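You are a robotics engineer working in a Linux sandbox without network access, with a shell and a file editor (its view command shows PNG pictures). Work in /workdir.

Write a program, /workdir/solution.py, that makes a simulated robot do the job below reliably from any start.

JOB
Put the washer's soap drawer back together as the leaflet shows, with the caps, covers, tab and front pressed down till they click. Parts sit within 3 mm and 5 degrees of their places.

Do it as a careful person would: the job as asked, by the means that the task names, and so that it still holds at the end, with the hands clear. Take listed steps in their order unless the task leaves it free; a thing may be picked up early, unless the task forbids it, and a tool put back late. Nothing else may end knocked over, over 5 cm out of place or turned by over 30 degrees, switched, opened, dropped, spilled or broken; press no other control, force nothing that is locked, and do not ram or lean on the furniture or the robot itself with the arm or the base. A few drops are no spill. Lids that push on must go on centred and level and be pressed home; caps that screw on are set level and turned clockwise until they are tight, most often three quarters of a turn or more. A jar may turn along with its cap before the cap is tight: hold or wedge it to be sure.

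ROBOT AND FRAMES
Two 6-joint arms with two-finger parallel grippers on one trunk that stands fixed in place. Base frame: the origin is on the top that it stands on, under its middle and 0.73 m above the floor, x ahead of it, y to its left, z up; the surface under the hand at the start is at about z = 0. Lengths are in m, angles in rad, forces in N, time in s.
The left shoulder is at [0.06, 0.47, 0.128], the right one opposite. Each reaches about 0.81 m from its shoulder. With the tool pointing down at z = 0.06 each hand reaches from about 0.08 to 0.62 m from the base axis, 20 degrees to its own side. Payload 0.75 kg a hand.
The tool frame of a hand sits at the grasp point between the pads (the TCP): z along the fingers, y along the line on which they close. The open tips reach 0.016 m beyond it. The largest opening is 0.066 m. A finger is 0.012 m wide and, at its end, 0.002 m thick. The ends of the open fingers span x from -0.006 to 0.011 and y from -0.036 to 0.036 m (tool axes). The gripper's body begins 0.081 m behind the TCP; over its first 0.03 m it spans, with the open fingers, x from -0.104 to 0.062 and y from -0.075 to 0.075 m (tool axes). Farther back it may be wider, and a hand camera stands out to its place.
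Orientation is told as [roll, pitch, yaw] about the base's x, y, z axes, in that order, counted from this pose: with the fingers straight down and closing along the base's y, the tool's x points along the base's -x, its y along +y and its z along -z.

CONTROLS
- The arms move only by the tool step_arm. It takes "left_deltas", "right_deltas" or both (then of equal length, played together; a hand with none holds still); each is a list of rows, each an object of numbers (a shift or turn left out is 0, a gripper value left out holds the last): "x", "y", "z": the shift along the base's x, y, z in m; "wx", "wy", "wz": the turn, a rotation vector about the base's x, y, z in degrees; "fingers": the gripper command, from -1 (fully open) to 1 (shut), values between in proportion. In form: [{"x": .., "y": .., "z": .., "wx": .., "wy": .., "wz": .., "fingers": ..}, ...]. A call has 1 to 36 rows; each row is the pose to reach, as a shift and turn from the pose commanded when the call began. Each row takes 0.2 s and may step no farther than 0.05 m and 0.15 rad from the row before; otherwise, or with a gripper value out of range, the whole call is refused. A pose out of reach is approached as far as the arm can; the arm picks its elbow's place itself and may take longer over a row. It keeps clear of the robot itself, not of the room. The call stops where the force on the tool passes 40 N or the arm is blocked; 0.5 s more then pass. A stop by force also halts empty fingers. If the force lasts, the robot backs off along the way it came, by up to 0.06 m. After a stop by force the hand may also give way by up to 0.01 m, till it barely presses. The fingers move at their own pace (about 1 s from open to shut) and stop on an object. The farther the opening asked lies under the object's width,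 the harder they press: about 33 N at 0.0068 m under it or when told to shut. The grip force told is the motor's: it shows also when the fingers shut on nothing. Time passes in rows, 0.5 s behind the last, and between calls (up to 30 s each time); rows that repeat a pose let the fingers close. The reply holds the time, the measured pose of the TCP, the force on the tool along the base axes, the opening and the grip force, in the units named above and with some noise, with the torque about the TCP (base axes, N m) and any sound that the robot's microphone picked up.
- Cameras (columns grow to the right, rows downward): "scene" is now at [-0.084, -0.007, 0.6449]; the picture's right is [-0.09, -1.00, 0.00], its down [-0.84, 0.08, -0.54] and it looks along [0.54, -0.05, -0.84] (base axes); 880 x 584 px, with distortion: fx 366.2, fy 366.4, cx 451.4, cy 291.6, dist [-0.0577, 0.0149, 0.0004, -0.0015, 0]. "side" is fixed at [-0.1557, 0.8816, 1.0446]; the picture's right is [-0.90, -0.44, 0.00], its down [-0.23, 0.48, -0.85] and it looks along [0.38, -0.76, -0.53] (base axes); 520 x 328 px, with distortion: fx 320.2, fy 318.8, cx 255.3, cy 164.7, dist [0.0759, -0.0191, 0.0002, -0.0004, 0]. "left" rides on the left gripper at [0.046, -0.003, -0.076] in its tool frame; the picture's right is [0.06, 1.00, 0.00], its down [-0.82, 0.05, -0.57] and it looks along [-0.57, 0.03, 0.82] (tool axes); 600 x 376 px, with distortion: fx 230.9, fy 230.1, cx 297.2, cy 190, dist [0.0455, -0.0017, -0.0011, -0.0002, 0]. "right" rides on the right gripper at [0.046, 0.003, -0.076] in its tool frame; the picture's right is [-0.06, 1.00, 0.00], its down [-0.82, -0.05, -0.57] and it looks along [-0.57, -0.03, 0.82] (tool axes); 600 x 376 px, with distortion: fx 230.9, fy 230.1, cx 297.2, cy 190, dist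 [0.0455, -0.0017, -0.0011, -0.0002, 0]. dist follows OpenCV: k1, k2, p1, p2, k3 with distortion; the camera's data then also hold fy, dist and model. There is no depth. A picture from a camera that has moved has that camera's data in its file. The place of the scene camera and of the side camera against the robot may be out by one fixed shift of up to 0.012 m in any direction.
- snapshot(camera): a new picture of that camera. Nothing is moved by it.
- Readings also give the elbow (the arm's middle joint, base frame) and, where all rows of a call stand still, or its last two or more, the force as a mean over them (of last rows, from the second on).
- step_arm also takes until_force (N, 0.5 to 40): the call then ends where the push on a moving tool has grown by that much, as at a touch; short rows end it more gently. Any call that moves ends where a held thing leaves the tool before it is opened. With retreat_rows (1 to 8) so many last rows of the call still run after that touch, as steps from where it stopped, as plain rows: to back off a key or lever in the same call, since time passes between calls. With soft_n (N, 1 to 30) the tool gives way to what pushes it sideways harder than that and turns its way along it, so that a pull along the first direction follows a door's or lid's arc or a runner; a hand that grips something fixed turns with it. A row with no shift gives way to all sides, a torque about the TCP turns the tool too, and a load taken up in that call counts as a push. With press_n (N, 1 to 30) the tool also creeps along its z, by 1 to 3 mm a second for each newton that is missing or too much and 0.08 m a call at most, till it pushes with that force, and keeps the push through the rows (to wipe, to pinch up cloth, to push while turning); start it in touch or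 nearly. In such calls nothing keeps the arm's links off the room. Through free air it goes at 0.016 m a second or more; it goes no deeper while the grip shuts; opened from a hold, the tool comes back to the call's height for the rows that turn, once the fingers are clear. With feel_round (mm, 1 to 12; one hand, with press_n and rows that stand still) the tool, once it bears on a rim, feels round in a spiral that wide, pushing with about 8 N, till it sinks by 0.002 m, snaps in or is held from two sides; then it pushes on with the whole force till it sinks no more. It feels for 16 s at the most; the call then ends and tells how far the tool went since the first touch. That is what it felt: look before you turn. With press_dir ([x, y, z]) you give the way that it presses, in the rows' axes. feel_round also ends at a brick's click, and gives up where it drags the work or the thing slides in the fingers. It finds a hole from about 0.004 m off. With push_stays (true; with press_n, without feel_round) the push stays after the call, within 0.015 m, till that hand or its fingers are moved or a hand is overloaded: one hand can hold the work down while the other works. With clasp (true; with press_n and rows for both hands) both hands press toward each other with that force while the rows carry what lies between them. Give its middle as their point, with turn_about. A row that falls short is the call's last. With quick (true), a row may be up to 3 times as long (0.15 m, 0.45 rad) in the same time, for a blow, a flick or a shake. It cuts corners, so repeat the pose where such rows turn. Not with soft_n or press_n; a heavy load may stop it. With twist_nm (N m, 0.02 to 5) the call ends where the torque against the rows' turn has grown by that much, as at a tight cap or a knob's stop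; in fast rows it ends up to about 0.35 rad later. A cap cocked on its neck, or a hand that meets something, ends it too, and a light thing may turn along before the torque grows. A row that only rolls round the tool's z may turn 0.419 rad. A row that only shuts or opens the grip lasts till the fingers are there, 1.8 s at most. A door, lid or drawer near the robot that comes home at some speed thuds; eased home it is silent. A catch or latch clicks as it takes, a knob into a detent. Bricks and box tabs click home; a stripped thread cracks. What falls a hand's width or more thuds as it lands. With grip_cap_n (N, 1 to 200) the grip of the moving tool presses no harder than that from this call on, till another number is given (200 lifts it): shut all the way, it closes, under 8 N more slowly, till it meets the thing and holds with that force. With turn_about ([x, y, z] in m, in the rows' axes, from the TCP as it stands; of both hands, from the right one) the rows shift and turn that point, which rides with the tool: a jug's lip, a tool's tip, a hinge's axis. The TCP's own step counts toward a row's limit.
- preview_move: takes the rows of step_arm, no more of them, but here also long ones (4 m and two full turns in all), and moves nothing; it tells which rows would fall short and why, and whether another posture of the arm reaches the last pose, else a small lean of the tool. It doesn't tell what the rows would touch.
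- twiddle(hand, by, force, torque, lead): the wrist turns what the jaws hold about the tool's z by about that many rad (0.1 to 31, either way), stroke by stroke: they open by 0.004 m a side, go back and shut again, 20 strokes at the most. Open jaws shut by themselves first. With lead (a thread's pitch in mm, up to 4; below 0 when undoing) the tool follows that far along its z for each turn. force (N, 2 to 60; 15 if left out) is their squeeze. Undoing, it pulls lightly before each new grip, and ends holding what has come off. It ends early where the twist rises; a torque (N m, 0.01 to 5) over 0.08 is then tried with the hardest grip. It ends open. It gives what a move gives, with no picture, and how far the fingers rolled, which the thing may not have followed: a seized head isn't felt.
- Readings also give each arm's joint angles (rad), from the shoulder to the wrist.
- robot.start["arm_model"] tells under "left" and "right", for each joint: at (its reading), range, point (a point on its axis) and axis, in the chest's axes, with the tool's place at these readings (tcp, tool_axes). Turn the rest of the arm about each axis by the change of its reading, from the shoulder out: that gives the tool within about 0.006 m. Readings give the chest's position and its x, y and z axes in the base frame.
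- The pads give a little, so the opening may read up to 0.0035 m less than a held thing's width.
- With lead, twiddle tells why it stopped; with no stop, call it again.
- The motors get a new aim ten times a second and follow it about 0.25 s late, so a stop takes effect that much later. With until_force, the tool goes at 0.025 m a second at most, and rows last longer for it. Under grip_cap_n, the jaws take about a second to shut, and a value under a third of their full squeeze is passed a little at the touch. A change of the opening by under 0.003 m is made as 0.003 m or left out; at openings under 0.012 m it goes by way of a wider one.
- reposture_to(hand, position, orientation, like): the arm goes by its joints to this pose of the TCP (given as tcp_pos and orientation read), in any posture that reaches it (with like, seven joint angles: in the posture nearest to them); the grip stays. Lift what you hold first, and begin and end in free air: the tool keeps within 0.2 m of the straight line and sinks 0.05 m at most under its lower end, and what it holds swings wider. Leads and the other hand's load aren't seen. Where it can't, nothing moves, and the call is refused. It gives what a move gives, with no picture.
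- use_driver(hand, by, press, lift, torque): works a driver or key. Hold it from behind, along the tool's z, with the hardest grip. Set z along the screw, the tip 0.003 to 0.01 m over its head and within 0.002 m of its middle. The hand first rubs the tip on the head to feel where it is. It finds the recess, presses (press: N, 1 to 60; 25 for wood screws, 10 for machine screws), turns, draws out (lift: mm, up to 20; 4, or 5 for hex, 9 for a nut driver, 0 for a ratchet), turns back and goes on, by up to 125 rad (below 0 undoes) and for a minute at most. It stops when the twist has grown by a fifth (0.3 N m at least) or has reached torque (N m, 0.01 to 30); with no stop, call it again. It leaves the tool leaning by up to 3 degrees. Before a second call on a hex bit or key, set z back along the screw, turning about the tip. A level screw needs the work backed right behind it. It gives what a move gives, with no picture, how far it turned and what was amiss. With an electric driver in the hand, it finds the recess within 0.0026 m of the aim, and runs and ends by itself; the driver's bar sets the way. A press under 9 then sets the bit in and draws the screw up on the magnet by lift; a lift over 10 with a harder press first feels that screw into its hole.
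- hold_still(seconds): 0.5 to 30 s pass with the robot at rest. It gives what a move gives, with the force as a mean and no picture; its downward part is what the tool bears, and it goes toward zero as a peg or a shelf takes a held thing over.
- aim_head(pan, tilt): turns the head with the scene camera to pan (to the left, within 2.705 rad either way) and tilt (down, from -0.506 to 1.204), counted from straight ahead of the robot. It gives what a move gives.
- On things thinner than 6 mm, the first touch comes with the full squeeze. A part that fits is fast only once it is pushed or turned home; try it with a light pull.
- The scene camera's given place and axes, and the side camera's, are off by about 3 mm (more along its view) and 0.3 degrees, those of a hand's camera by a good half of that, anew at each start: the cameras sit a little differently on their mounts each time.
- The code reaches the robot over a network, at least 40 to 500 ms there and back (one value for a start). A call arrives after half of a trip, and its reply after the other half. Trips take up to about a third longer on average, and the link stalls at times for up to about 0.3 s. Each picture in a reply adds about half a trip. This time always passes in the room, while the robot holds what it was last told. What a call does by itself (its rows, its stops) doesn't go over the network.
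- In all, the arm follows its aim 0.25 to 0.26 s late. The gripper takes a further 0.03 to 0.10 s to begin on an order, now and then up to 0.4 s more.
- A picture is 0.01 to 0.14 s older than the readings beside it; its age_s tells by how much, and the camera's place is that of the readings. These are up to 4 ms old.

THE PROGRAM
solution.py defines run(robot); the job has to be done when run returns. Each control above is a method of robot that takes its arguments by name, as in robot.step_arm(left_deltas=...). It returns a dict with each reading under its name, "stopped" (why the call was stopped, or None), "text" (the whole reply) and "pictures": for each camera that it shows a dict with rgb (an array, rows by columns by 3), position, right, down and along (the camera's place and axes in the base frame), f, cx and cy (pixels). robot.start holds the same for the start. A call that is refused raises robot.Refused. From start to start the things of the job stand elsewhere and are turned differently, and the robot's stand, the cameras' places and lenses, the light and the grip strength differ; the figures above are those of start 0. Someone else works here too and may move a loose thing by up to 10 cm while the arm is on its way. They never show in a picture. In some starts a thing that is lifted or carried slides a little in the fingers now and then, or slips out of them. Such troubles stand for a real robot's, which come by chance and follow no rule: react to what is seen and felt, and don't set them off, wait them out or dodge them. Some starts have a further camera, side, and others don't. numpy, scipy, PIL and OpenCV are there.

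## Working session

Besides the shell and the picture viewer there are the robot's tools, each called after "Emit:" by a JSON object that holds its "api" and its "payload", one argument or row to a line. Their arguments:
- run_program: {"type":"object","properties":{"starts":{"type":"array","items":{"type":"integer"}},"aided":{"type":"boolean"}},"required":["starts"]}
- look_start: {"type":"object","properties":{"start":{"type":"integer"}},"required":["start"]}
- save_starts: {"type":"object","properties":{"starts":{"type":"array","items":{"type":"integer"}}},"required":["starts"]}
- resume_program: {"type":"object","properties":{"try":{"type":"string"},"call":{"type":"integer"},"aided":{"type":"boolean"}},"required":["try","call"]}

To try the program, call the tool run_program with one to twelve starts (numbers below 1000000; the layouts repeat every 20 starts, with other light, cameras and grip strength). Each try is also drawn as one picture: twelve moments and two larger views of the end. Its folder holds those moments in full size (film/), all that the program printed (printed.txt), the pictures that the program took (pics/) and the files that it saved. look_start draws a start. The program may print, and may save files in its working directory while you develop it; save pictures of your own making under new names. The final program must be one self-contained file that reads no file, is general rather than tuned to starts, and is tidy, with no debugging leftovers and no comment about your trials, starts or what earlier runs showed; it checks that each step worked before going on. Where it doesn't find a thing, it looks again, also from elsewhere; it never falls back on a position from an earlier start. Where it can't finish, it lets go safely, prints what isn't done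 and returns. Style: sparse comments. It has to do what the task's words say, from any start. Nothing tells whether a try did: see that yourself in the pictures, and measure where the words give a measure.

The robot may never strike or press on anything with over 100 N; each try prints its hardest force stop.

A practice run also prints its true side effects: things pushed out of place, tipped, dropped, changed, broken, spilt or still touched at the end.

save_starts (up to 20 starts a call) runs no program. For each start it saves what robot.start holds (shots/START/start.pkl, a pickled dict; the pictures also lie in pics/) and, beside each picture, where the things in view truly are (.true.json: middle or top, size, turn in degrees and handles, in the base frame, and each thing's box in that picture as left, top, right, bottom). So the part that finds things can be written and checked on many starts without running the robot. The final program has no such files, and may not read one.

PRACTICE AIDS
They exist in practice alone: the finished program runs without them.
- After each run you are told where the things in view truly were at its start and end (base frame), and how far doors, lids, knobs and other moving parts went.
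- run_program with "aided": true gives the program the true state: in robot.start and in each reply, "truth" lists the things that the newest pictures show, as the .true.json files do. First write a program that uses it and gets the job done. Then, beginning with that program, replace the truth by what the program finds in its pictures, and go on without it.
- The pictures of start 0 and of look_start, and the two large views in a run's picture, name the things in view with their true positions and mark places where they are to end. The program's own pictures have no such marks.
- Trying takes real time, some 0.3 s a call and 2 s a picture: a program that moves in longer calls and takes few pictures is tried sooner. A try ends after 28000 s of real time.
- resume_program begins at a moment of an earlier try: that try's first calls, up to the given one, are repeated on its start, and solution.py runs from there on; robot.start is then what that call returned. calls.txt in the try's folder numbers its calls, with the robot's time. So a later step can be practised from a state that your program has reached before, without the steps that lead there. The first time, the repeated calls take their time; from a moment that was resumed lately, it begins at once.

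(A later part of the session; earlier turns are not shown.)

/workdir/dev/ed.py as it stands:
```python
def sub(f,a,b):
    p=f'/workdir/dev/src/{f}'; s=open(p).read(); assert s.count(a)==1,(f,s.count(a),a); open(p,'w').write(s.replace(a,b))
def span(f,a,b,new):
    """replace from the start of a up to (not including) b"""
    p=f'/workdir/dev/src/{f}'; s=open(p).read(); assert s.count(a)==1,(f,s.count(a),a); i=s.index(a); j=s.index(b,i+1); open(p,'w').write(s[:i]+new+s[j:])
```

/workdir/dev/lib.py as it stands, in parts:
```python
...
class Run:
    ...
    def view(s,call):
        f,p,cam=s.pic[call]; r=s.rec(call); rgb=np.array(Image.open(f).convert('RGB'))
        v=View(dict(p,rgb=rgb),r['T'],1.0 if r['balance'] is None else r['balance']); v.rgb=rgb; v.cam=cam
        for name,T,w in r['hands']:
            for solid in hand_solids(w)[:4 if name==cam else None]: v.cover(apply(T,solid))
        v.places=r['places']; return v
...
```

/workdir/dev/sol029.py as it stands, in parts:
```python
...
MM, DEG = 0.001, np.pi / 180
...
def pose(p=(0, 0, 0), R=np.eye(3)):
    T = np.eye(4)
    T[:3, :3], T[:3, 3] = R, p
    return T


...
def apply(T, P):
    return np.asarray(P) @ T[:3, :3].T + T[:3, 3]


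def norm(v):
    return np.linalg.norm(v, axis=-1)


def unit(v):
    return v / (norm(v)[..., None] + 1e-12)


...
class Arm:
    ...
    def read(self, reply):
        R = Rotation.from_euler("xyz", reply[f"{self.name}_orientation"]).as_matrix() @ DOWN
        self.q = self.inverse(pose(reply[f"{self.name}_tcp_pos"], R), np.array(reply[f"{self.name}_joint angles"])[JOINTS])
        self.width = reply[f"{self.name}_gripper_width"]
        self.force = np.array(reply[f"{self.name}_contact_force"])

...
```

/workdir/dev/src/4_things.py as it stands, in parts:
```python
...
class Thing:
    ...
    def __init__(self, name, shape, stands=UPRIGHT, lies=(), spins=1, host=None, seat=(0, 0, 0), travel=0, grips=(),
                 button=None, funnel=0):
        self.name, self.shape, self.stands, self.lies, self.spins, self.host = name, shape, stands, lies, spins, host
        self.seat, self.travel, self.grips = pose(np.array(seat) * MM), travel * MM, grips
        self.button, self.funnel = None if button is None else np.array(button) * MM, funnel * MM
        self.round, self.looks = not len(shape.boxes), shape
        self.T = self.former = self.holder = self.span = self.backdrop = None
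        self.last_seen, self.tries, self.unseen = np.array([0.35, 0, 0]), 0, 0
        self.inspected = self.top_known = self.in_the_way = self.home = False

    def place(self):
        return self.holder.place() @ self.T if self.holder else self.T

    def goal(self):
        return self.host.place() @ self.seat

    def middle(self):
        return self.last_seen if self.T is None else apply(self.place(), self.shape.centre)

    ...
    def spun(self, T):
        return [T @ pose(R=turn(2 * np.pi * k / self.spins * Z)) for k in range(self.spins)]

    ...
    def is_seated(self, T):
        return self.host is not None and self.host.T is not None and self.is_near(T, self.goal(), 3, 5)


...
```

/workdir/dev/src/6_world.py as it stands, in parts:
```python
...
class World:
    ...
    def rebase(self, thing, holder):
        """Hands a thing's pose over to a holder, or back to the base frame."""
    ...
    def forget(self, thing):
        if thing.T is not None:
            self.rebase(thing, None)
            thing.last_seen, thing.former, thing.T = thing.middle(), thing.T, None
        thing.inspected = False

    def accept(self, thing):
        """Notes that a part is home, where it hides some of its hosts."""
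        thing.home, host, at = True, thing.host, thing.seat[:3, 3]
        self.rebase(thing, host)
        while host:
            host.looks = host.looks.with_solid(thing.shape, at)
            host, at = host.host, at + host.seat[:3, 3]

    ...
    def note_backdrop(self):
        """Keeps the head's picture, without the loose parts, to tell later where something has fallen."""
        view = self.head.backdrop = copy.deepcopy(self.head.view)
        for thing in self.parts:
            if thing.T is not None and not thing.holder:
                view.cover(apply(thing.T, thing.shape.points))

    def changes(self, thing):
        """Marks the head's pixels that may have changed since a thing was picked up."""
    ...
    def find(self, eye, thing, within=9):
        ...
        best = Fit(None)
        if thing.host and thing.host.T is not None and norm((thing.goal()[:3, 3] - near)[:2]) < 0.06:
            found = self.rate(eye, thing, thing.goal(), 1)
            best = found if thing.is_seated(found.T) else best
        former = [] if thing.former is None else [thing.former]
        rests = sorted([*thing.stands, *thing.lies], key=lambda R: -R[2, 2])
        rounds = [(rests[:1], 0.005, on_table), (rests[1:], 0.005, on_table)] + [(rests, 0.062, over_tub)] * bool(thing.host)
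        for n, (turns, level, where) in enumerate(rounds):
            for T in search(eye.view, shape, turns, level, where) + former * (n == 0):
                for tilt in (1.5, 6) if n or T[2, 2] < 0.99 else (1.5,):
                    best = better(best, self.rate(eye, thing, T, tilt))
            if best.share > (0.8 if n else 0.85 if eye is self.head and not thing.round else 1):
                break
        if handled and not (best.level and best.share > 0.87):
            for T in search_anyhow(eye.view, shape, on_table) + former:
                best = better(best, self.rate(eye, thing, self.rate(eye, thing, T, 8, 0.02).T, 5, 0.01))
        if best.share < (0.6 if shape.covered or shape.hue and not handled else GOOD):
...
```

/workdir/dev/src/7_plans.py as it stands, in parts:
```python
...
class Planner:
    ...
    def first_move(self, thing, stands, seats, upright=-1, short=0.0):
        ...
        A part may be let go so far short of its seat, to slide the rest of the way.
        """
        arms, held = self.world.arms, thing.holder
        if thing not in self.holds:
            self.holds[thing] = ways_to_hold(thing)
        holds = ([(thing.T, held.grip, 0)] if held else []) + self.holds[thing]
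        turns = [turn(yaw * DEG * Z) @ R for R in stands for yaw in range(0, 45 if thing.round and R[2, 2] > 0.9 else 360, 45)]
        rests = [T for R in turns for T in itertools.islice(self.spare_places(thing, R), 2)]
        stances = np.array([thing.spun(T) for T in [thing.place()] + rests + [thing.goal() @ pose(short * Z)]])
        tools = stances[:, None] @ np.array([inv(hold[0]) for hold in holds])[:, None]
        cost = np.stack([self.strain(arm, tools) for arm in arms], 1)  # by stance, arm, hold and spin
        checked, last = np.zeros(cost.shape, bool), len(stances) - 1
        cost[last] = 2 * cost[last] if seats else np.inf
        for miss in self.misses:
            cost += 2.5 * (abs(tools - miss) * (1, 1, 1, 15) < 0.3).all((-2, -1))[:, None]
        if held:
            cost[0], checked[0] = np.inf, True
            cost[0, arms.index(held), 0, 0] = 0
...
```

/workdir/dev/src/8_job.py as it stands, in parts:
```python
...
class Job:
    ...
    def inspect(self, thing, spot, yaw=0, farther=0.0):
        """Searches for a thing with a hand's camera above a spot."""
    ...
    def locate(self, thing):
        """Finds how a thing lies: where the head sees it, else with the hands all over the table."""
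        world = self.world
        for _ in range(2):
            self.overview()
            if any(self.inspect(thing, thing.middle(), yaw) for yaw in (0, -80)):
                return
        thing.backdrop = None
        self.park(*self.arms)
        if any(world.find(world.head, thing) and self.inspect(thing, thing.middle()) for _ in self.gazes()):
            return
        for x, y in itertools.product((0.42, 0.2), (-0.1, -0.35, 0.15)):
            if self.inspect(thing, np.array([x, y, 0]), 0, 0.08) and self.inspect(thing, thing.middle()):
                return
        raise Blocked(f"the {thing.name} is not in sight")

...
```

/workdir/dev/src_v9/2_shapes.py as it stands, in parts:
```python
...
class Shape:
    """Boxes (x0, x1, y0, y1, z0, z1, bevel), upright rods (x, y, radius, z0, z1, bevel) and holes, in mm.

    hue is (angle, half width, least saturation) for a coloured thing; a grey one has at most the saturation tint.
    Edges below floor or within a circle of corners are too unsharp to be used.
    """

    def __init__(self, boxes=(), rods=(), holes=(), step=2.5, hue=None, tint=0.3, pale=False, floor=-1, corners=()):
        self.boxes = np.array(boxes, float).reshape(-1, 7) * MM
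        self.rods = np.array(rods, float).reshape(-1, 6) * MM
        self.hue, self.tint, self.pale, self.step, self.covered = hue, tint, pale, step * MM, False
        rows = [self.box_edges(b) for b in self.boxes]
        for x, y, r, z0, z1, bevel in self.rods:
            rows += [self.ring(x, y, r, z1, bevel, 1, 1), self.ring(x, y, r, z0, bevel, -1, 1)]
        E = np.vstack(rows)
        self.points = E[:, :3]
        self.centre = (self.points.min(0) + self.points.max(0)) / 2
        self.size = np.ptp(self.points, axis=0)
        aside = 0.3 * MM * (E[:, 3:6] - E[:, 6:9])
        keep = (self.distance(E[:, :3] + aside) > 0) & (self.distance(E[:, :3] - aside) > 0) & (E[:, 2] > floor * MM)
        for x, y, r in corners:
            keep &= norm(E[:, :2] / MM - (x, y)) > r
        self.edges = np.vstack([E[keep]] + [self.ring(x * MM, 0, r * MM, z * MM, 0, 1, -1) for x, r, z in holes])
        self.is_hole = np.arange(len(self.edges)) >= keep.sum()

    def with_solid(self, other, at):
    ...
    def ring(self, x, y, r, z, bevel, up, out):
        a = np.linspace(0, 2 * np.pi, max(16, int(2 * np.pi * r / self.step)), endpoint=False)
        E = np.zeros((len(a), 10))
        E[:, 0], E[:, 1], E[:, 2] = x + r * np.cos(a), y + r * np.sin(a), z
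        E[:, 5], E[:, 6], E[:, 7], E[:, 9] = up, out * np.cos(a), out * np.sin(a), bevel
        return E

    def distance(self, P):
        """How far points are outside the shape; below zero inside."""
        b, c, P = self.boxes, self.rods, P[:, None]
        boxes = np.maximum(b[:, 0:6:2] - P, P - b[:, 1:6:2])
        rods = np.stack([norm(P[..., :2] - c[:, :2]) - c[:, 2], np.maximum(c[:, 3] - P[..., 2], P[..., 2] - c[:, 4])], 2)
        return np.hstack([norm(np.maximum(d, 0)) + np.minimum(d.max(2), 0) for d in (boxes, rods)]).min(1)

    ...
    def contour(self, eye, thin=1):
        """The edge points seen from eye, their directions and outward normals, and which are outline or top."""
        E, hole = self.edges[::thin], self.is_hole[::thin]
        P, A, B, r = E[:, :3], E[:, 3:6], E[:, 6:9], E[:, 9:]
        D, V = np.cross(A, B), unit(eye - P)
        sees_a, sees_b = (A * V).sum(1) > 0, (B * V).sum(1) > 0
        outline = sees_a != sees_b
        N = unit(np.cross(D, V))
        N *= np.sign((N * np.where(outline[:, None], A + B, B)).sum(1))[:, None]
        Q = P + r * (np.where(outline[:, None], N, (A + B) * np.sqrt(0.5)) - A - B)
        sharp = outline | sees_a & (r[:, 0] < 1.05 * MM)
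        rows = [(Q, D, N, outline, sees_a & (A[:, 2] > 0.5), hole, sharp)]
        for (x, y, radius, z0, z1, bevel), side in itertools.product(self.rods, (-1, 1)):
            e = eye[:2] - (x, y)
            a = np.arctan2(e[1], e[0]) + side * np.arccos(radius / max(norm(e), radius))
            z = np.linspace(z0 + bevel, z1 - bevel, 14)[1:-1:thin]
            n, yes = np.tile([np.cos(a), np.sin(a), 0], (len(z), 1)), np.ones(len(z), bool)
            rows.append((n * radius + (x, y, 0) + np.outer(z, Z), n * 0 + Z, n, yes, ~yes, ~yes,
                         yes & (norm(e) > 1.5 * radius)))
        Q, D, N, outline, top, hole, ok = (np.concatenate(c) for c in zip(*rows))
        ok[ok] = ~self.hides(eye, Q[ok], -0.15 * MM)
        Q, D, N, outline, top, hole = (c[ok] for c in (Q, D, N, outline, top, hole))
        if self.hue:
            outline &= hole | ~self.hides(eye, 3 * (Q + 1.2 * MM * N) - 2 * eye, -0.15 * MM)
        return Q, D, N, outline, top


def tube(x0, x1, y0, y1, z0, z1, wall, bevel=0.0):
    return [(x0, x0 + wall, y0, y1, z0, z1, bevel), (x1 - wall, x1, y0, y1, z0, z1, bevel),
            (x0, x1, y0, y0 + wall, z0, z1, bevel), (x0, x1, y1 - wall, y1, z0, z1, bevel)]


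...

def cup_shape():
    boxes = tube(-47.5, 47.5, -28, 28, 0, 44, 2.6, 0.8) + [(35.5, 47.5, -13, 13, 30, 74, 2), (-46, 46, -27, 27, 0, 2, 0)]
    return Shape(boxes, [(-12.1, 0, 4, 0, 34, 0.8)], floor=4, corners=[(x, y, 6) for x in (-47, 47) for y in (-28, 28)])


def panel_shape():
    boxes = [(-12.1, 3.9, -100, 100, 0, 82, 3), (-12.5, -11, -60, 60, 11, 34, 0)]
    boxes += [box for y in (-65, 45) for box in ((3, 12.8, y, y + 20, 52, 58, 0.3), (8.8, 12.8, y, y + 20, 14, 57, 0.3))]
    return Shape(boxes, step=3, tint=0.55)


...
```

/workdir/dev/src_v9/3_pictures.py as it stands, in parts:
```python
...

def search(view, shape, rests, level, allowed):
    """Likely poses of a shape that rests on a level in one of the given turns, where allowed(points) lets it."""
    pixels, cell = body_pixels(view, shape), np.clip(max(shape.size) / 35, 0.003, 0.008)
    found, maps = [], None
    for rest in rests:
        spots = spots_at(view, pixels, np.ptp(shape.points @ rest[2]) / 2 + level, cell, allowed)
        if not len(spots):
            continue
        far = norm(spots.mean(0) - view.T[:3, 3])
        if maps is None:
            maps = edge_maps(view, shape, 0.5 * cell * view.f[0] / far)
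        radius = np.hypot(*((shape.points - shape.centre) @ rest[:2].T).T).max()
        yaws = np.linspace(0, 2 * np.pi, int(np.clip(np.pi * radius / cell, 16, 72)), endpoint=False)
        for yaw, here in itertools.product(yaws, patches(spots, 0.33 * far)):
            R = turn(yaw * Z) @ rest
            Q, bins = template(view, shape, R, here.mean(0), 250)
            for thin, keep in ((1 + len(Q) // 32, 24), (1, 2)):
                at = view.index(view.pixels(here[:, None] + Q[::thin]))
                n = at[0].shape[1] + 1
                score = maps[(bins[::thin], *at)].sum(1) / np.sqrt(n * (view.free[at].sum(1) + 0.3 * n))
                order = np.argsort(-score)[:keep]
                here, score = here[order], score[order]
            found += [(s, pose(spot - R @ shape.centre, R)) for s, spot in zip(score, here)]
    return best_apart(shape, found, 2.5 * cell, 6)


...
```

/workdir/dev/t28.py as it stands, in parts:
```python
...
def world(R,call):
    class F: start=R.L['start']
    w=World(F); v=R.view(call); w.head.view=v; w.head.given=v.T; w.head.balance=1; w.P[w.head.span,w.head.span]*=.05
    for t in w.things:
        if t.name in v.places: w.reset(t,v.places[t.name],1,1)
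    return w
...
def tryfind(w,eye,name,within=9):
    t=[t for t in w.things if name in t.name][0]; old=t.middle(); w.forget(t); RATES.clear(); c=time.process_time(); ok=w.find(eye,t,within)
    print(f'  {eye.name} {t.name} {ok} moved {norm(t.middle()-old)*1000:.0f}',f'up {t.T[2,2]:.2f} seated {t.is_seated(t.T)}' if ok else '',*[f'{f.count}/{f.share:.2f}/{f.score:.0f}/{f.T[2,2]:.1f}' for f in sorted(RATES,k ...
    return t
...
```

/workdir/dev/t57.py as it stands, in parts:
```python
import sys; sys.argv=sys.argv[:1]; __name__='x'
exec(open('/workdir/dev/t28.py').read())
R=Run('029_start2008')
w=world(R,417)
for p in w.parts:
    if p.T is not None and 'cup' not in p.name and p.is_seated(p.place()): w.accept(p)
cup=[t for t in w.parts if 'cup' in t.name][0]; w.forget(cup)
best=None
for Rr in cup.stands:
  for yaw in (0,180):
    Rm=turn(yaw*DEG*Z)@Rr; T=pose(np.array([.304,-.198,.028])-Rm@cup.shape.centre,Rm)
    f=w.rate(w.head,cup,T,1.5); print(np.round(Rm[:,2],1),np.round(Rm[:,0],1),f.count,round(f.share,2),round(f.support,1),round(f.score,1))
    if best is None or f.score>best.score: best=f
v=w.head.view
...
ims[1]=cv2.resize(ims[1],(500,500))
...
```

View /workdir/v/ov.png

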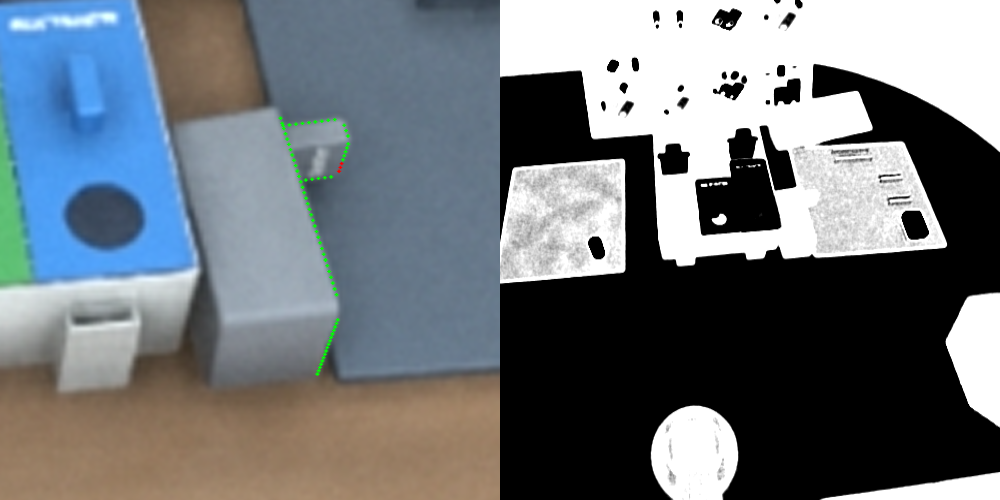

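```bash
cd /workdir; cat dev/ed.py; cat > /tmp/e1.py <<'E'
exec(open('/workdir/dev/ed.py').read())
sub('2_shapes.py','''    Edges below floor or within a circle of corners are too unsharp to be used.''','''    Edges below floor or within a circle of corners are blunt: they are used only where the top hardly shows.''')
sub('2_shapes.py','''        keep = (self.distance(E[:, :3] + aside) > 0) & (self.distance(E[:, :3] - aside) > 0) & (E[:, 2] > floor * MM)
        for x, y, r in corners:
            keep &= norm(E[:, :2] / MM - (x, y)) > r
        self.edges = np.vstack([E[keep]] + [self.ring(x * MM, 0, r * MM, z * MM, 0, 1, -1) for x, r, z in holes])
        self.is_hole = np.arange(len(self.edges)) >= keep.sum()
''','''        E = E[(self.distance(E[:, :3] + aside) > 0) & (self.distance(E[:, :3] - aside) > 0)]
        sharp = E[:, 2] > floor * MM
        for x, y, r in corners:
            sharp &= norm(E[:, :2] / MM - (x, y)) > r
        self.edges = np.vstack([E[sharp]] + [self.ring(x * MM, 0, r * MM, z * MM, 0, 1, -1) for x, r, z in holes])
        self.is_hole = np.arange(len(self.edges)) >= sharp.sum()
        self.blunt = np.c_[E[~sharp, :9], np.full((~sharp).sum(), 1.2 * MM)]
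''')
sub('2_shapes.py','''        E, hole = self.edges[::thin], self.is_hole[::thin]
''','''        blunt = self.blunt if unit(eye - self.centre)[2] < 0.4 else self.blunt[:0]
        E, hole = np.vstack([self.edges, blunt])[::thin], np.r_[self.is_hole, np.zeros(len(blunt), bool)][::thin]
''')
E
python3 /tmp/e1.py; python3 dev/t57.py; grep -l "DROP liquid\|cup has slipped" runs/0[12]*/debug.txt
```

```text
def sub(f,a,b):
    p=f'/workdir/dev/src/{f}'; s=open(p).read(); assert s.count(a)==1,(f,s.count(a),a); open(p,'w').write(s.replace(a,b))
def span(f,a,b,new):
    """replace from the start of a up to (not including) b"""
    p=f'/workdir/dev/src/{f}'; s=open(p).read(); assert s.count(a)==1,(f,s.count(a),a); i=s.index(a); j=s.index(b,i+1); open(p,'w').write(s[:i]+new+s[j:])
[0. 0. 1.] [1. 0. 0.] 149 0.23 11.5 0.0
[0. 0. 1.] [-1. -0.  0.] 149 0.29 13.3 0.1
[ 0. -1.  0.] [1. 0. 0.] 95 0.75 19.3 5.7
[-0.  1.  0.] [-1. -0.  0.] 167 0.39 16.5 0.3
[0. 1. 0.] [1. 0. 0.] 171 0.35 16.8 0.2
[ 0. -1.  0.] [-1. -0.  0.] 94 0.61 14.4 1.9
[1. 0. 0.] [ 0.  0. -1.] 86 0.34 6.8 0.1
[-1. -0.  0.] [-0. -0. -1.] 115 0.19 6.6 0.0
[-1.  0.  0.] [0. 0. 1.] 104 0.3 8.3 0.0
[1. 0. 0.] [-0. -0.  1.] 100 0.3 7.1 0.0
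best [ 0.31 -0.2   0.03] [0.   0.   0.04]
[ 0.43 -0.06  0.05] [-0.99  0.13  0.  ]
[ 0.35 -0.01  0.05] [ 0.97 -0.26  0.  ]
[ 0.63 -0.24  0.03] [ 1.   -0.07  0.  ]
[ 0.42 -0.06  0.05] [-0.97  0.26  0.  ]
[ 0.45 -0.06  0.05] [1. 0. 0.]
[ 0.43 -0.06  0.05] [-1.  0.  0.]
[4, 22, 39, 108, 173, 208, 240, 255, 315, 357, 400, 417, 425, 431, 439, 445, 451, 453, 455, 471]
runs/012_start3/debug.txt
runs/015_start32/debug.txt
runs/015_start37/debug.txt
runs/016_start45/debug.txt
runs/018_start1021/debug.txt
runs/018_start1023/debug.txt
runs/018_start1027/debug.txt
runs/018_start1029/debug.txt
runs/018_start1032/debug.txt
runs/028_start2007/debug.txt
runs/029_start2008/debug.txt
runs/029_start2015/debug.txt
```

View /workdir/v/ov.png

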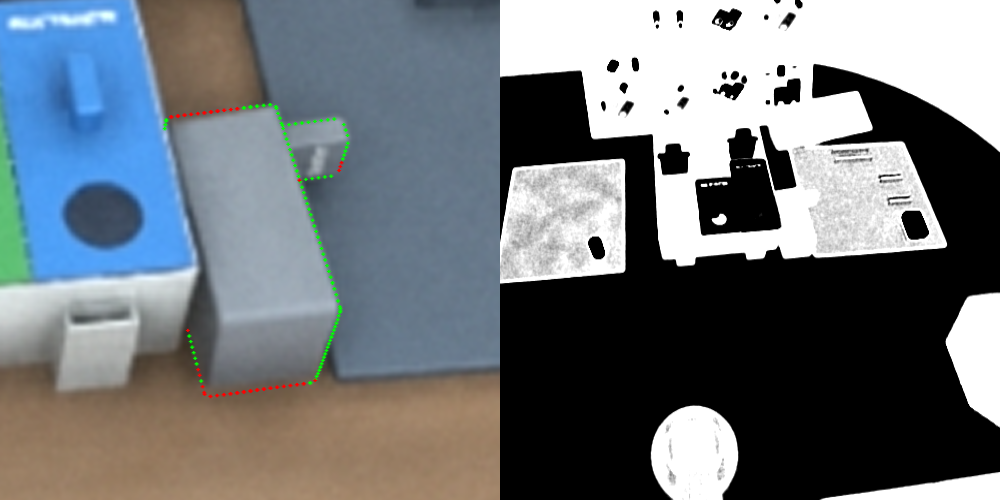

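```bash
cd /workdir; cp dev/src_v9/2_shapes.py dev/src/2_shapes.py; cat > /tmp/e1.py <<'E'
exec(open('/workdir/dev/ed.py').read())
sub('2_shapes.py','''    Edges below floor or within a circle of corners are too unsharp to be used.
    """

    def __init__(self, boxes=(), rods=(), holes=(), step=2.5, hue=None, tint=0.3, pale=False, floor=-1, corners=()):
''','''    Edges below floor or within a circle of corners are too unsharp to be used. A hull stands in where the top hardly shows.
    """

    def __init__(self, boxes=(), rods=(), holes=(), step=2.5, hue=None, tint=0.3, pale=False, floor=-1, corners=(), hull=None):
''')
sub('2_shapes.py','''self.hue, self.tint, self.pale, self.step, self.covered = hue, tint, pale, step * MM, False''','''self.hue, self.tint, self.pale, self.step, self.hull, self.covered = hue, tint, pale, step * MM, hull, False''')
sub('2_shapes.py','''        E, hole = self.edges[::thin], self.is_hole[::thin]
''','''        if self.hull and unit(eye - self.centre)[2] < 0.3:
            return self.hull.contour(eye, thin)
        E, hole = self.edges[::thin], self.is_hole[::thin]
''')
span('2_shapes.py','def cup_shape():','def panel_shape','''def cup_shape():
    outside, handle = (-47.5, 47.5, -28, 28), (35.5, 47.5, -13, 13, 30, 74, 2)
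    return Shape(tube(*outside, 0, 44, 2.6, 0.8) + [handle, (-46, 46, -27, 27, 0, 2, 0)], [(-12.1, 0, 4, 0, 34, 0.8)],
                 floor=4, corners=[(x, y, 6) for x in (-47, 47) for y in (-28, 28)],
                 hull=Shape([(*outside, 0, 44, 4.5), (*outside, 38, 44, 0.8), handle]))


''')
E
python3 /tmp/e1.py; cat > dev/t58.py <<'E'
import sys; sys.argv=sys.argv[:1]; __name__='x'
exec(open('/workdir/dev/t28.py').read())
cases=[]
for run in '015_start32 015_start37 016_start45 018_start1021 018_start1023 018_start1027 018_start1029 018_start1032 028_start2007 029_start2008 029_start2015'.split():
    try: R=Run(run)
    except Exception as e: print(run,'no',e); continue
    out=[]
    for c in R.pic:
        tr=[t for t in R.calls[c-1][2].get('truth',[]) if 'cup' in t['name']]
        if tr and tr[0].get('tilt',0)>30 and any(v['call']==c for v in R.L['views']): out.append((c,R.pic[c][2][0],tr[0]['tilt']))
    print(run,out)
E
python3 dev/t58.py; python3 dev/t57.py
```

```text
015_start32 []
015_start37 [(478, 's', 75), (480, 'r', 75), (482, 'r', 75), (484, 's', 75), (486, 'l', 75), (488, 'l', 75), (490, 's', 75), (492, 'l', 75), (496, 's', 75), (498, 'r', 75), (500, 's', 75), (502, 'l', 75), (504, 's', 75), (506, 'l', 75), (508, 's', 75), (510, 'l', 75), (512, 'l', 75), (514, 's', 75), (516, 'r', 75), (518, 'r', 75), (520, 's', 75), (522, 'l', 75), (524, 's', 75), (526, 'l', 75), (528, 'l', 75), (530, 's', 75), (532, 'l', 75), (534, 'l', 75), (536, 's', 75), (538, 'l', 75), (541, 'l', 75), (544, 's', 75), (546, 'l', 75), (548, 'l', 75), (550, 's', 75), (552, 'r', 75), (554, 'r', 75), (556, 'r', 75), (560, 'r', 75), (563, 'l', 75), (564, 'r', 75), (567, 'l', 75), (568, 'r', 75), (590, 's', 75), (592, 'l', 75), (594, 'l', 75), (596, 's', 75), (598, 'l', 75), (600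, 'l', 75), (602, 's', 75), (604, 'l', 75), (606, 'l', 75), (608, 's', 75), (610, 'l', 75), (612, 'l', 75), (614, 's', 75), (616, 'l', 75), (618, 'l', 75), (620, 's', 75), (622, 'l', 75), (624, 'l', 75), (626, 's', 75), (628, 'l', 75), (630, 'l', 75), (632, 's', 75), (634, 'l', 75), (636, 'l', 75), (638, 's', 75), (640, 'l', 75), (642, 'l', 75), (644, 's', 75), (646, 'l', 75), (648, 'l', 75), (650, 's', 75), (652, 'l', 75), (654, 'l', 75), (656, 's', 75), (658, 'l', 75), (660, 'l', 75), (662, 's', 75), (664, 'l', 75), (666, 'l', 75), (668, 's', 75), (670, 'l', 75), (672, 'l', 75), (674, 's', 75), (676, 'r', 75), (678, 'r', 75), (682, 'r', 75), (687, 'r', 75), (690, 'l', 75), (691, 'r', 75), (694, 'l', 75), (695, 'r', 75)]
016_start45 [(400, 'r', 45), (401, 'l', 45), (406, 's', 73), (408, 'l', 73), (410, 'l', 73), (419, 'r', 73), (424, 'r', 73), (430, 'r', 73), (433, 'l', 61), (434, 'r', 61), (438, 's', 32), (441, 'r', 32)]
018_start1021 []
018_start1023 [(382, 's', 47), (384, 'r', 47), (386, 'r', 47), (389, 'r', 47), (394, 'r', 44)]
018_start1027 []
018_start1029 []
018_start1032 [(401, 's', 44), (403, 'r', 44), (405, 'r', 44), (410, 'r', 44), (415, 'r', 44)]
028_start2007 []
029_start2008 [(417, 's', 88), (419, 'r', 88), (422, 'r', 88), (425, 's', 88), (427, 'r', 88), (429, 'r', 88), (431, 's', 88), (433, 'r', 88), (435, 'r', 88), (437, 'r', 88), (439, 's', 88), (441, 'r', 88), (443, 'r', 88), (445, 's', 88), (447, 'r', 88), (449, 'r', 88), (457, 'r', 88), (459, 'r', 88), (461, 'l', 88), (463, 'r', 88), (465, 'r', 88), (467, 'l', 88), (471, 's', 88), (473, 'l', 88)]
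029_start2015 []
[0. 0. 1.] [1. 0. 0.] 149 0.23 11.5 0.0
[0. 0. 1.] [-1. -0.  0.] 149 0.29 13.3 0.1
[ 0. -1.  0.] [1. 0. 0.] 90 0.93 21.1 15.5
[-0.  1.  0.] [-1. -0.  0.] 148 0.35 14.1 0.2
[0. 1. 0.] [1. 0. 0.] 105 0.46 13.9 0.4
[ 0. -1.  0.] [-1. -0.  0.] 92 0.7 15.9 3.6
[1. 0. 0.] [ 0.  0. -1.] 83 0.33 5.9 0.0
[-1. -0.  0.] [-0. -0. -1.] 115 0.19 6.6 0.0
[-1.  0.  0.] [0. 0. 1.] 104 0.3 8.3 0.0
[1. 0. 0.] [-0. -0.  1.] 100 0.3 7.3 0.0
best [ 0.31 -0.2   0.03] [0.   0.   0.04]
[ 0.43 -0.06  0.05] [-0.99  0.13  0.  ]
[ 0.44 -0.06  0.05] [0.99 0.13 0.  ]
[ 0.63 -0.23  0.03] [-0.1 -1.   0. ]
[ 0.63 -0.23  0.03] [0.1 1.  0. ]
[ 0.63 -0.23  0.03] [0.2  0.98 0.  ]
[ 0.67 -0.23  0.03] [ 0.98 -0.17  0.  ]
[4, 22, 39, 108, 173, 208, 240, 255, 315, 357, 400, 417, 425, 431, 439, 445, 451, 453, 455, 471]
```

View /workdir/v/ov.png

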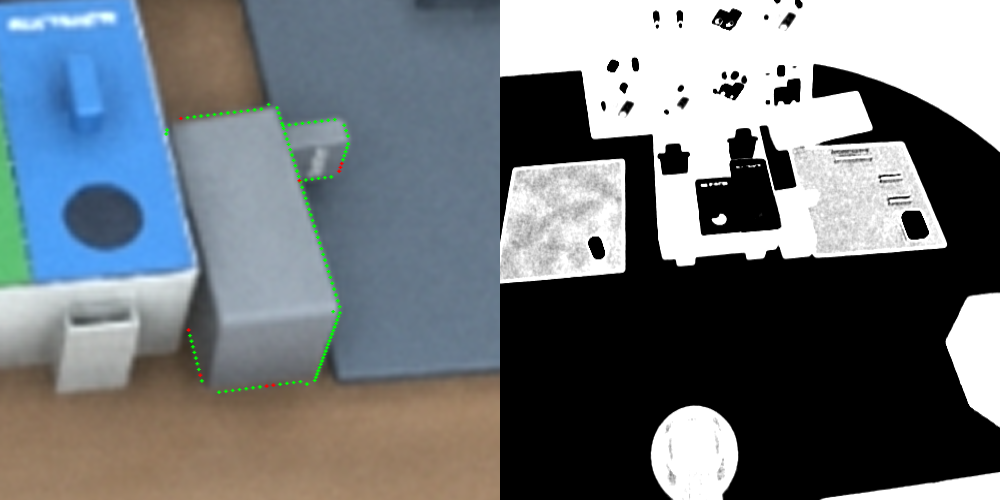

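```bash
cd /workdir; cat > dev/t59.py <<'E'
import sys; A=sys.argv[1:]; sys.argv=sys.argv[:1]; __name__='x'
exec(open('/workdir/dev/t28.py').read())
for a in A:
    run,before,call,name=a.split(':')
    R=Run(run)
    w0=world(R,int(before))
    for p in w0.parts:
        if p.T is not None and p.is_seated(p.place()): w0.accept(p)
    w0.note_backdrop()
    w=world(R,int(call))
    for p in w.parts:
        if p.T is not None and name not in p.name and p.is_seated(p.place()): w.accept(p)
    t=[t for t in w.parts if name in t.name][0]; t.backdrop=w0.head.backdrop
    tryfind(w,w.head,name); print(t.middle(),[x['centre'] for x in R.calls[int(call)-1][2]['truth'] if name in x['name']])
    cv2.imwrite('/workdir/v/ov.png',w.head.view.rgb[...,::-1]//np.where(w.changes(t)>0,1,3).astype(np.uint8)[...,None])
E
(python3 dev/t38.py src head > /tmp/reg_head.txt 2>&1 &) ; python3 dev/t59.py 029_start2008:400:417:cup; nproc
```

```text
  scene liquid cup True moved 159 up -0.04 seated False 87/0.91/9/0.0 86/0.90/8/0.0 111/0.83/7/-0.0 91/0.85/6/0.2 111/0.77/6/-1.0 cpu 44.9
[ 0.31 -0.17  0.02] [[0.304, -0.198, 0.028]]
2
```

View /workdir/v/ov.png

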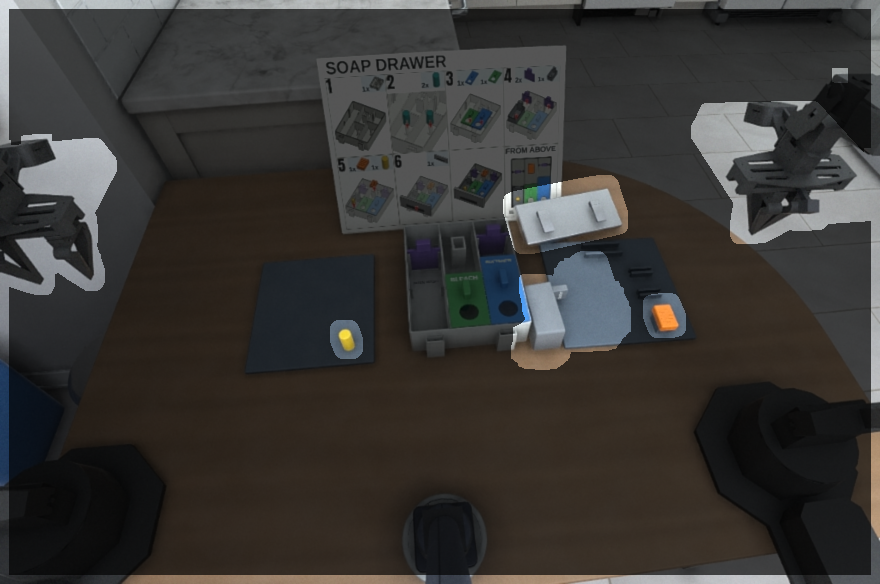

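```bash
cd /workdir; cat > dev/t60.py <<'E'
import sys; A=sys.argv[1:]; sys.argv=sys.argv[:1]; __name__='x'
exec(open('/workdir/dev/t28.py').read())
_ba=best_apart
def best_apart(shape,found,gap,most):
    f=sorted(found,key=lambda f:-f[0]); r=_ba(shape,found,gap,40 if most==6 else most)
    sc={id(T):s for s,T in f}
    print('round',len(found))
    for i,T in enumerate(r):
        c=apply(T,shape.centre); near=norm(c-(.304,-.198,.028))<.012 and T[1,2]<-.9
        if i<6 or near: print('   ',i,round(float(sc[id(T)]),2),c,T[:3,2],T[:3,0],'<<<' if near else '')
    return r[:most]
sys.argv=['x']+A
exec(open('/workdir/dev/t59.py').read().split("read())\n",1)[1])
E
python3 dev/t60.py 029_start2008:400:417:cup; cat /tmp/reg_head.txt
```

```text
round 1368
    0 0.46 [ 0.55 -0.2   0.04] [0. 0. 1.] [-0.99  0.16  0.  ] 
    1 0.41 [ 0.55 -0.2   0.04] [0. 0. 1.] [-0.96  0.27  0.  ] 
    2 0.37 [ 0.51 -0.34  0.04] [0. 0. 1.] [-1.   -0.06  0.  ] 
    3 0.37 [ 0.31 -0.18  0.04] [0. 0. 1.] [-1.    0.06  0.  ] 
    4 0.36 [ 0.55 -0.19  0.04] [0. 0. 1.] [ 0.99 -0.11  0.  ] 
    5 0.35 [ 0.51 -0.34  0.04] [0. 0. 1.] [1. 0. 0.] 
round 7296
    0 0.48 [ 0.49 -0.27  0.04] [-0.02 -0.34 -0.94] [-0.04 -0.94  0.34] 
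    1 0.44 [ 0.49 -0.26  0.04] [-0.08 -0.33 -0.94] [-0.22 -0.91  0.34] 
    2 0.43 [ 0.54 -0.17  0.05] [0.13 0.99 0.  ] [ 0.  0. -1.] 
    3 0.43 [ 0.55 -0.18  0.05] [0.13 0.99 0.  ] [ 0.  0. -1.] 
    4 0.42 [ 0.3  -0.16  0.03] [-0.05  1.    0.  ] [-1.   -0.05  0.  ] 
    5 0.42 [ 0.53 -0.18  0.03] [0.15 0.99 0.  ] [-0.99  0.15  0.  ] 
    13 0.39 [ 0.3  -0.2   0.03] [ 0. -1.  0.] [1. 0. 0.] <<<
    39 0.37 [ 0.3  -0.2   0.03] [-0.1 -1.   0. ] [ 1.  -0.1  0. ] <<<
round 1380
    0 0.44 [ 0.43 -0.16  0.09] [-0.15  0.99  0.  ] [-0.99 -0.15  0.  ] 
    1 0.43 [ 0.48 -0.16  0.09] [0.25 0.97 0.  ] [-0.97  0.25  0.  ] 
    2 0.43 [ 0.51 -0.16  0.11] [0.13 0.99 0.  ] [ 0.  0. -1.] 
    3 0.43 [ 0.51 -0.17  0.09] [0.15 0.99 0.  ] [-0.99  0.15  0.  ] 
    4 0.42 [ 0.48 -0.16  0.11] [0.13 0.99 0.  ] [ 0.  0. -1.] 
    5 0.41 [ 0.46 -0.15  0.11] [0.26 0.97 0.  ] [ 0.  0. -1.] 
round 5200
    0 1.72 [ 0.47 -0.23  0.07] [ 0.5   0.11 -0.86] [ 0.17 -0.99 -0.02] 
    1 1.61 [ 0.47 -0.24  0.07] [ 0.5  -0.04 -0.86] [-0.1   0.99 -0.1 ] 
    2 1.6 [ 0.31 -0.17  0.02] [-0.    0.99 -0.11] [-1.   -0.    0.02] 
    3 1.59 [ 0.47 -0.22  0.07] [ 0.34  0.44 -0.83] [ 0.38 -0.87 -0.31] 
    4 1.57 [ 0.47 -0.23  0.07] [ 0.56 -0.17 -0.81] [ 0.05 -0.97  0.24] 
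    5 1.56 [ 0.31 -0.17  0.02] [ 0.06  0.99 -0.16] [-0.93  0.11  0.34] 
    57 1.43 [ 0.31 -0.2   0.02] [-0.03 -0.99  0.13] [-1.    0.04  0.08] <<<
    80 1.41 [ 0.31 -0.2   0.02] [ 0.03 -0.99  0.12] [1.   0.04 0.08] <<<
    90 1.41 [ 0.31 -0.21  0.02] [ 0.05 -0.96  0.28] [0.95 0.13 0.27] <<<
  scene liquid cup True moved 159 up -0.04 seated False 87/0.91/9/0.0 86/0.90/8/0.0 111/0.83/7/-0.0 91/0.85/6/0.2 111/0.77/6/-1.0 cpu 46.6
[ 0.31 -0.17  0.02] [[0.304, -0.198, 0.028]]
0 [('front panel', 'e92 tilt 36/90')]; 1 []; 
```

```bash
cd /workdir; cat > /tmp/e2.py <<'E'
exec(open('/workdir/dev/ed.py').read())
sub('3_pictures.py','def search(view, shape, rests, level, allowed):','def search(view, shape, rests, level, allowed, most):')
sub('3_pictures.py','return best_apart(shape, found, 2.5 * cell, 6)','return best_apart(shape, found, 2.5 * cell, most)')
sub('6_world.py','search(eye.view, shape, turns, level, where) +','search(eye.view, shape, turns, level, where, 24 if handled else 6) +')
sub('7_plans.py','''        stances = np.array([thing.spun(T) for T in [thing.place()] + rests + [thing.goal() @ pose(short * Z)]])
''','''        seat = thing.goal() @ pose(short * Z) if seats else thing.place()
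        stances = np.array([thing.spun(T) for T in (thing.place(), *rests, seat)])
''')
sub('4_things.py','''        self.last_seen, self.tries, self.unseen = np.array([0.35, 0, 0]), 0, 0
''','''        self.last_seen = self.last_held = np.array([0.35, 0, 0])
        self.tries = self.unseen = 0
''')
sub('6_world.py','''        if thing.T is not None:
            self.rebase(thing, None)
            thing.last_seen''','''        if thing.holder:
            thing.last_held = thing.middle() * (1, 1, 0)
        if thing.T is not None:
            self.rebase(thing, None)
            thing.last_seen''')
sub('8_job.py','''        for x, y in itertools.product((0.42, 0.2), (-0.1, -0.35, 0.15)):
            if self.inspect(thing, np.array([x, y, 0]), 0, 0.08) and self.inspect(thing, thing.middle()):
                return
''','''        for spot in (thing.last_held, *itertools.product((0.42, 0.2), (-0.1, -0.35, 0.15), (0,))):
            if self.inspect(thing, np.array(spot), 0, 0.08) and self.inspect(thing, thing.middle()):
                return
        thing.last_seen = thing.last_held
''')
E
python3 /tmp/e2.py; python3 dev/t59.py 029_start2008:400:417:cup 018_start1032:390:401:cup 2>&1 | tail; cat /tmp/reg_head.txt; cat dev/mkresume.py dev/x_resume.py
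```

```text
  scene liquid cup True moved 146 up 0.02 seated False 88/0.92/14/0.0 88/0.93/12/0.0 118/0.74/5/-0.1 119/0.71/5/-0.0 119/0.70/5/-0.0 cpu 13.9
[ 0.31 -0.2   0.03] [[0.304, -0.198, 0.028]]
Traceback (most recent call last):
  File "/workdir/dev/t59.py", line 6, in <module>
    w0=world(R,int(before))
  File "<string>", line 6, in world
  File "<string>", line 19, in view
KeyError: 390
0 [('front panel', 'e92 tilt 36/90')]; 1 []; 2 []; 3 []; 4 []; # mkresume.py START n_home  -> dev/x_resume.py : dev add-on for resume_program (first n parts taken as home)
import pickle,sys,numpy as np
S=pickle.load(open(f'/workdir/shots/{sys.argv[1]}/start.pkl','rb'))
def plain(v):
    if isinstance(v,dict): return {k:plain(x) for k,x in v.items() if k not in ('rgb','text','truth')}
    if isinstance(v,(list,tuple,np.ndarray)): return [plain(x) for x in v]
    return v.item() if hasattr(v,'item') else v
open('/workdir/dev/x_resume.py','w').write(f'''START = {plain(S)!r}
NHOME = {sys.argv[2]}
_Rinit = Recorder.__init__
def _init(s, robot):
    _Rinit(s, robot); s.start = START
Recorder.__init__ = _init
def main(job):
    r = job.robot.hold_still(seconds=0.5)
    for arm in job.arms:
        arm.read(r); arm.command = arm.forward(arm.q + arm.sag)[0]
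    w = job.world
    for t in w.parts[:NHOME]: t.T = t.seat; t.holder = t.host; t.home = True
    hidden = w.parts[:NHOME]
    for t in hidden:
        t.T = None
        host, at = t.host, t.seat[:3, 3]
        while host:
            host.looks = host.looks.with_solid(t.shape, at); host, at = host.host, at + host.seat[:3, 3]
    job.survey()
    for t in hidden: w.reset(t, t.seat, 0.5, 0.5, t.host)
    try:
        for thing in w.parts[NHOME:NHOME + CFG.get('count', 9)]:
            thing.backdrop = CFG.get('backdrop')
            job.work_on(thing, lambda: thing.home)
    except job.mishaps as m: print('GAVE UP', m)
    job.finish()
''')
START = {'stopped': None, 't': 0.0, 'left_tcp_pos': [0.3357, 0.1087, 0.2222], 'left_orientation': [0.017, 0.014, -0.007], 'left_contact_force': [0.2, -0.2, -0.2], 'left_ft_torque': [-0.05, 0.04, 0.02], 'left_gripper_width': 0.066, 'left_gripper_force': 0.0, 'left_joint angles': [0.92, 0.358, 0.0, 1.101, 0.0, 1.705, 0.913], 'left_elbow': [0.158, 0.3421, 0.3877], 'right_tcp_pos': [0.3134, -0.1627, 0.2617], 'right_orientation': [-0.014, 0.012, 0.007], 'right_contact_force': [0.2, 0.0, -1.0], 'right_ft_torque': [0.0, 0.01, -0.02], 'right_gripper_width': 0.066, 'right_gripper_force': 0.1, 'right_joint angles': [0.881, 0.157, 0.0, 1.258, 0.002, 1.745, 0.873], 'right_elbow': [0.1269, -0.389, 0.4151], 'chest position': [-0.0, 0.0001, 0.128], 'chest axes': [[1.0, -0.0002, 0.0], [0.0002, 1.0, 0.0], [0.0, 0.0, 1.0]], 'head pan, tilt': [0.007, 1.073], 'pictures': {'scene': {'position': [-0.0894, 0.0005, 0.6393], 'right': [0.0066, -1.0, 0.0], 'down': [-0.8791, -0.0058, -0.4766], 'along': [0.4766, 0.0032, -0.8791], 'f': 421.5, 'cx': 451.4, 'cy': 291.6, 'fy': 421.8, 'dist': [-0.0577, 0.0149, 0.0004, -0.0015, 0.0], 'model': 'radial', 'age_s': 0.034},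 'right': {'position': [0.2674, -0.1591, 0.3395], 'right': [0.0526, 0.9985, -0.0133], 'down': [0.824, -0.0359, 0.5653], 'along': [0.564, -0.0406, -0.8248], 'f': 230.9, 'cx': 297.2, 'cy': 190.0, 'fy': 230.1, 'dist': [0.0455, -0.0017, -0.0011, -0.0002, 0.0], 'model': 'radial', 'age_s': 0.034}, 'left': {'position': [0.2905, 0.1051, 0.2978], 'right': [-0.0532, 0.9984, 0.0197], 'down': [0.8246, 0.0328, 0.5647], 'along': [0.5631, 0.0463, -0.8251], 'f': 230.9, 'cx': 297.2, 'cy': 190.0, 'fy': 230.1, 'dist': [0.0455, -0.0017, -0.0011, -0.0002, 0.0], 'model': 'radial', 'age_s': 0.028}, 'side': {'position': [-0.731, 0.6516, 0.534], 'right': [-0.6384, -0.7697, 0.0], 'down': [-0.1985, 0.1646, -0.9662], 'along': [0.7437, -0.6168, -0.2578], 'f': 433.1, 'cx': 255.3, 'cy': 164.7, 'fy': 431.2, 'dist': [0.0759, -0.0191, 0.0002, -0.0004, 0.0], 'model': 'radial', 'age_s': 0.027}}, 'arm_model': {'left': {'at': [0.91926, 0.35762, 0.00017, 1.10113, 0.00017, 1.70571, 0.91193], 'range': [[-3.05433, 3.05433], [-1.81514, 1.22173], [0.0, 0.0], [0.03491, 3.10669], [-3.05433, 3.05433], [-1.8326, 2.19911], [-3.05433, 3.05433]], 'point': [[0.06, 0.47, -0.048], [0.06, 0.47, 0.0], [0.06, 0.47, 0.0], [0.1575, 0.3422, 0.2602], [0.278, 0.1841, 0.2826], [0.3383, 0.1051, 0.2938], [0.3368, 0.107, 0.1891]], 'axis': [[0.0, 0.0, -1.0], [0.7951, 0.6064, 0.0], [0.0, 0.0, 0.0], [0.7951, 0.6064, 0.0], [-0.6026, 0.7901, -0.1119], [0.7951, 0.6064, -0.0002], [0.014, -0.018, 0.9997]], 'slides': [False, False, False, False, False, False, False], 'tcp': [0.3356, 0.1087, 0.0941], 'tool_axes': [[-0.9999, 0.0064, 0.0133], [0.0066, 0.9998, 0.0179], [-0.0132, 0.018, -0.9998]]}, 'right': {'at': [0.88069, 0.15638, 0.0, 1.25908, 0.0014, 1.74463, 0.87301], 'range': [[-3.05433, 3.05433], [-1.81514, 1.22173], [0.0, 0.0], [0.03491, 3.10669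], [-3.05433, 3.05433], [-1.8326, 2.19911], [-3.05433, 3.05433]], 'point': [[0.06, -0.47, -0.048], [0.06, -0.47, 0.0], [0.06, -0.47, 0.0], [0.1272, -0.3886, 0.2871], [0.253, -0.2362, 0.318], [0.3159, -0.16, 0.3335], [0.3146, -0.1615, 0.2288]], 'axis': [[0.0, 0.0, 1.0], [-0.7711, 0.6367, 0.0], [0.0, 0.0, 0.0], [-0.7711, 0.6367, 0.0], [0.629, 0.7619, 0.1546], [-0.7713, 0.6365, 0.0014], [-0.013, -0.0134, -0.9998]], 'slides': [False, False, False, False, False, False, False], 'tcp': [0.3134, -0.1627, 0.1338], 'tool_axes': [[-0.9999, -0.0069, 0.0123], [-0.007, 0.9999, -0.0134], [-0.0122, -0.0134, -0.9998]]}}}
NHOME = 5
_Rinit = Recorder.__init__
def _init(s, robot):
    _Rinit(s, robot); s.start = START
Recorder.__init__ = _init
def main(job):
    r = job.robot.hold_still(seconds=0.5)
    for arm in job.arms:
        arm.read(r); arm.command = arm.forward(arm.q + arm.sag)[0]
    w = job.world
    for t in w.parts[:NHOME]: t.T = t.seat; t.holder = t.host; t.home = True
    hidden = w.parts[:NHOME]
    for t in hidden:
        t.T = None
        host, at = t.host, t.seat[:3, 3]
        while host:
            host.looks = host.looks.with_solid(t.shape, at); host, at = host.host, at + host.seat[:3, 3]
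    job.survey()
    for t in hidden: w.reset(t, t.seat, 0.5, 0.5, t.host)
    try:
        for thing in w.parts[NHOME:NHOME + CFG.get('count', 9)]:
            thing.backdrop = CFG.get('backdrop')
            job.work_on(thing, lambda: thing.home)
    except job.mishaps as m: print('GAVE UP', m)
    job.finish()
```

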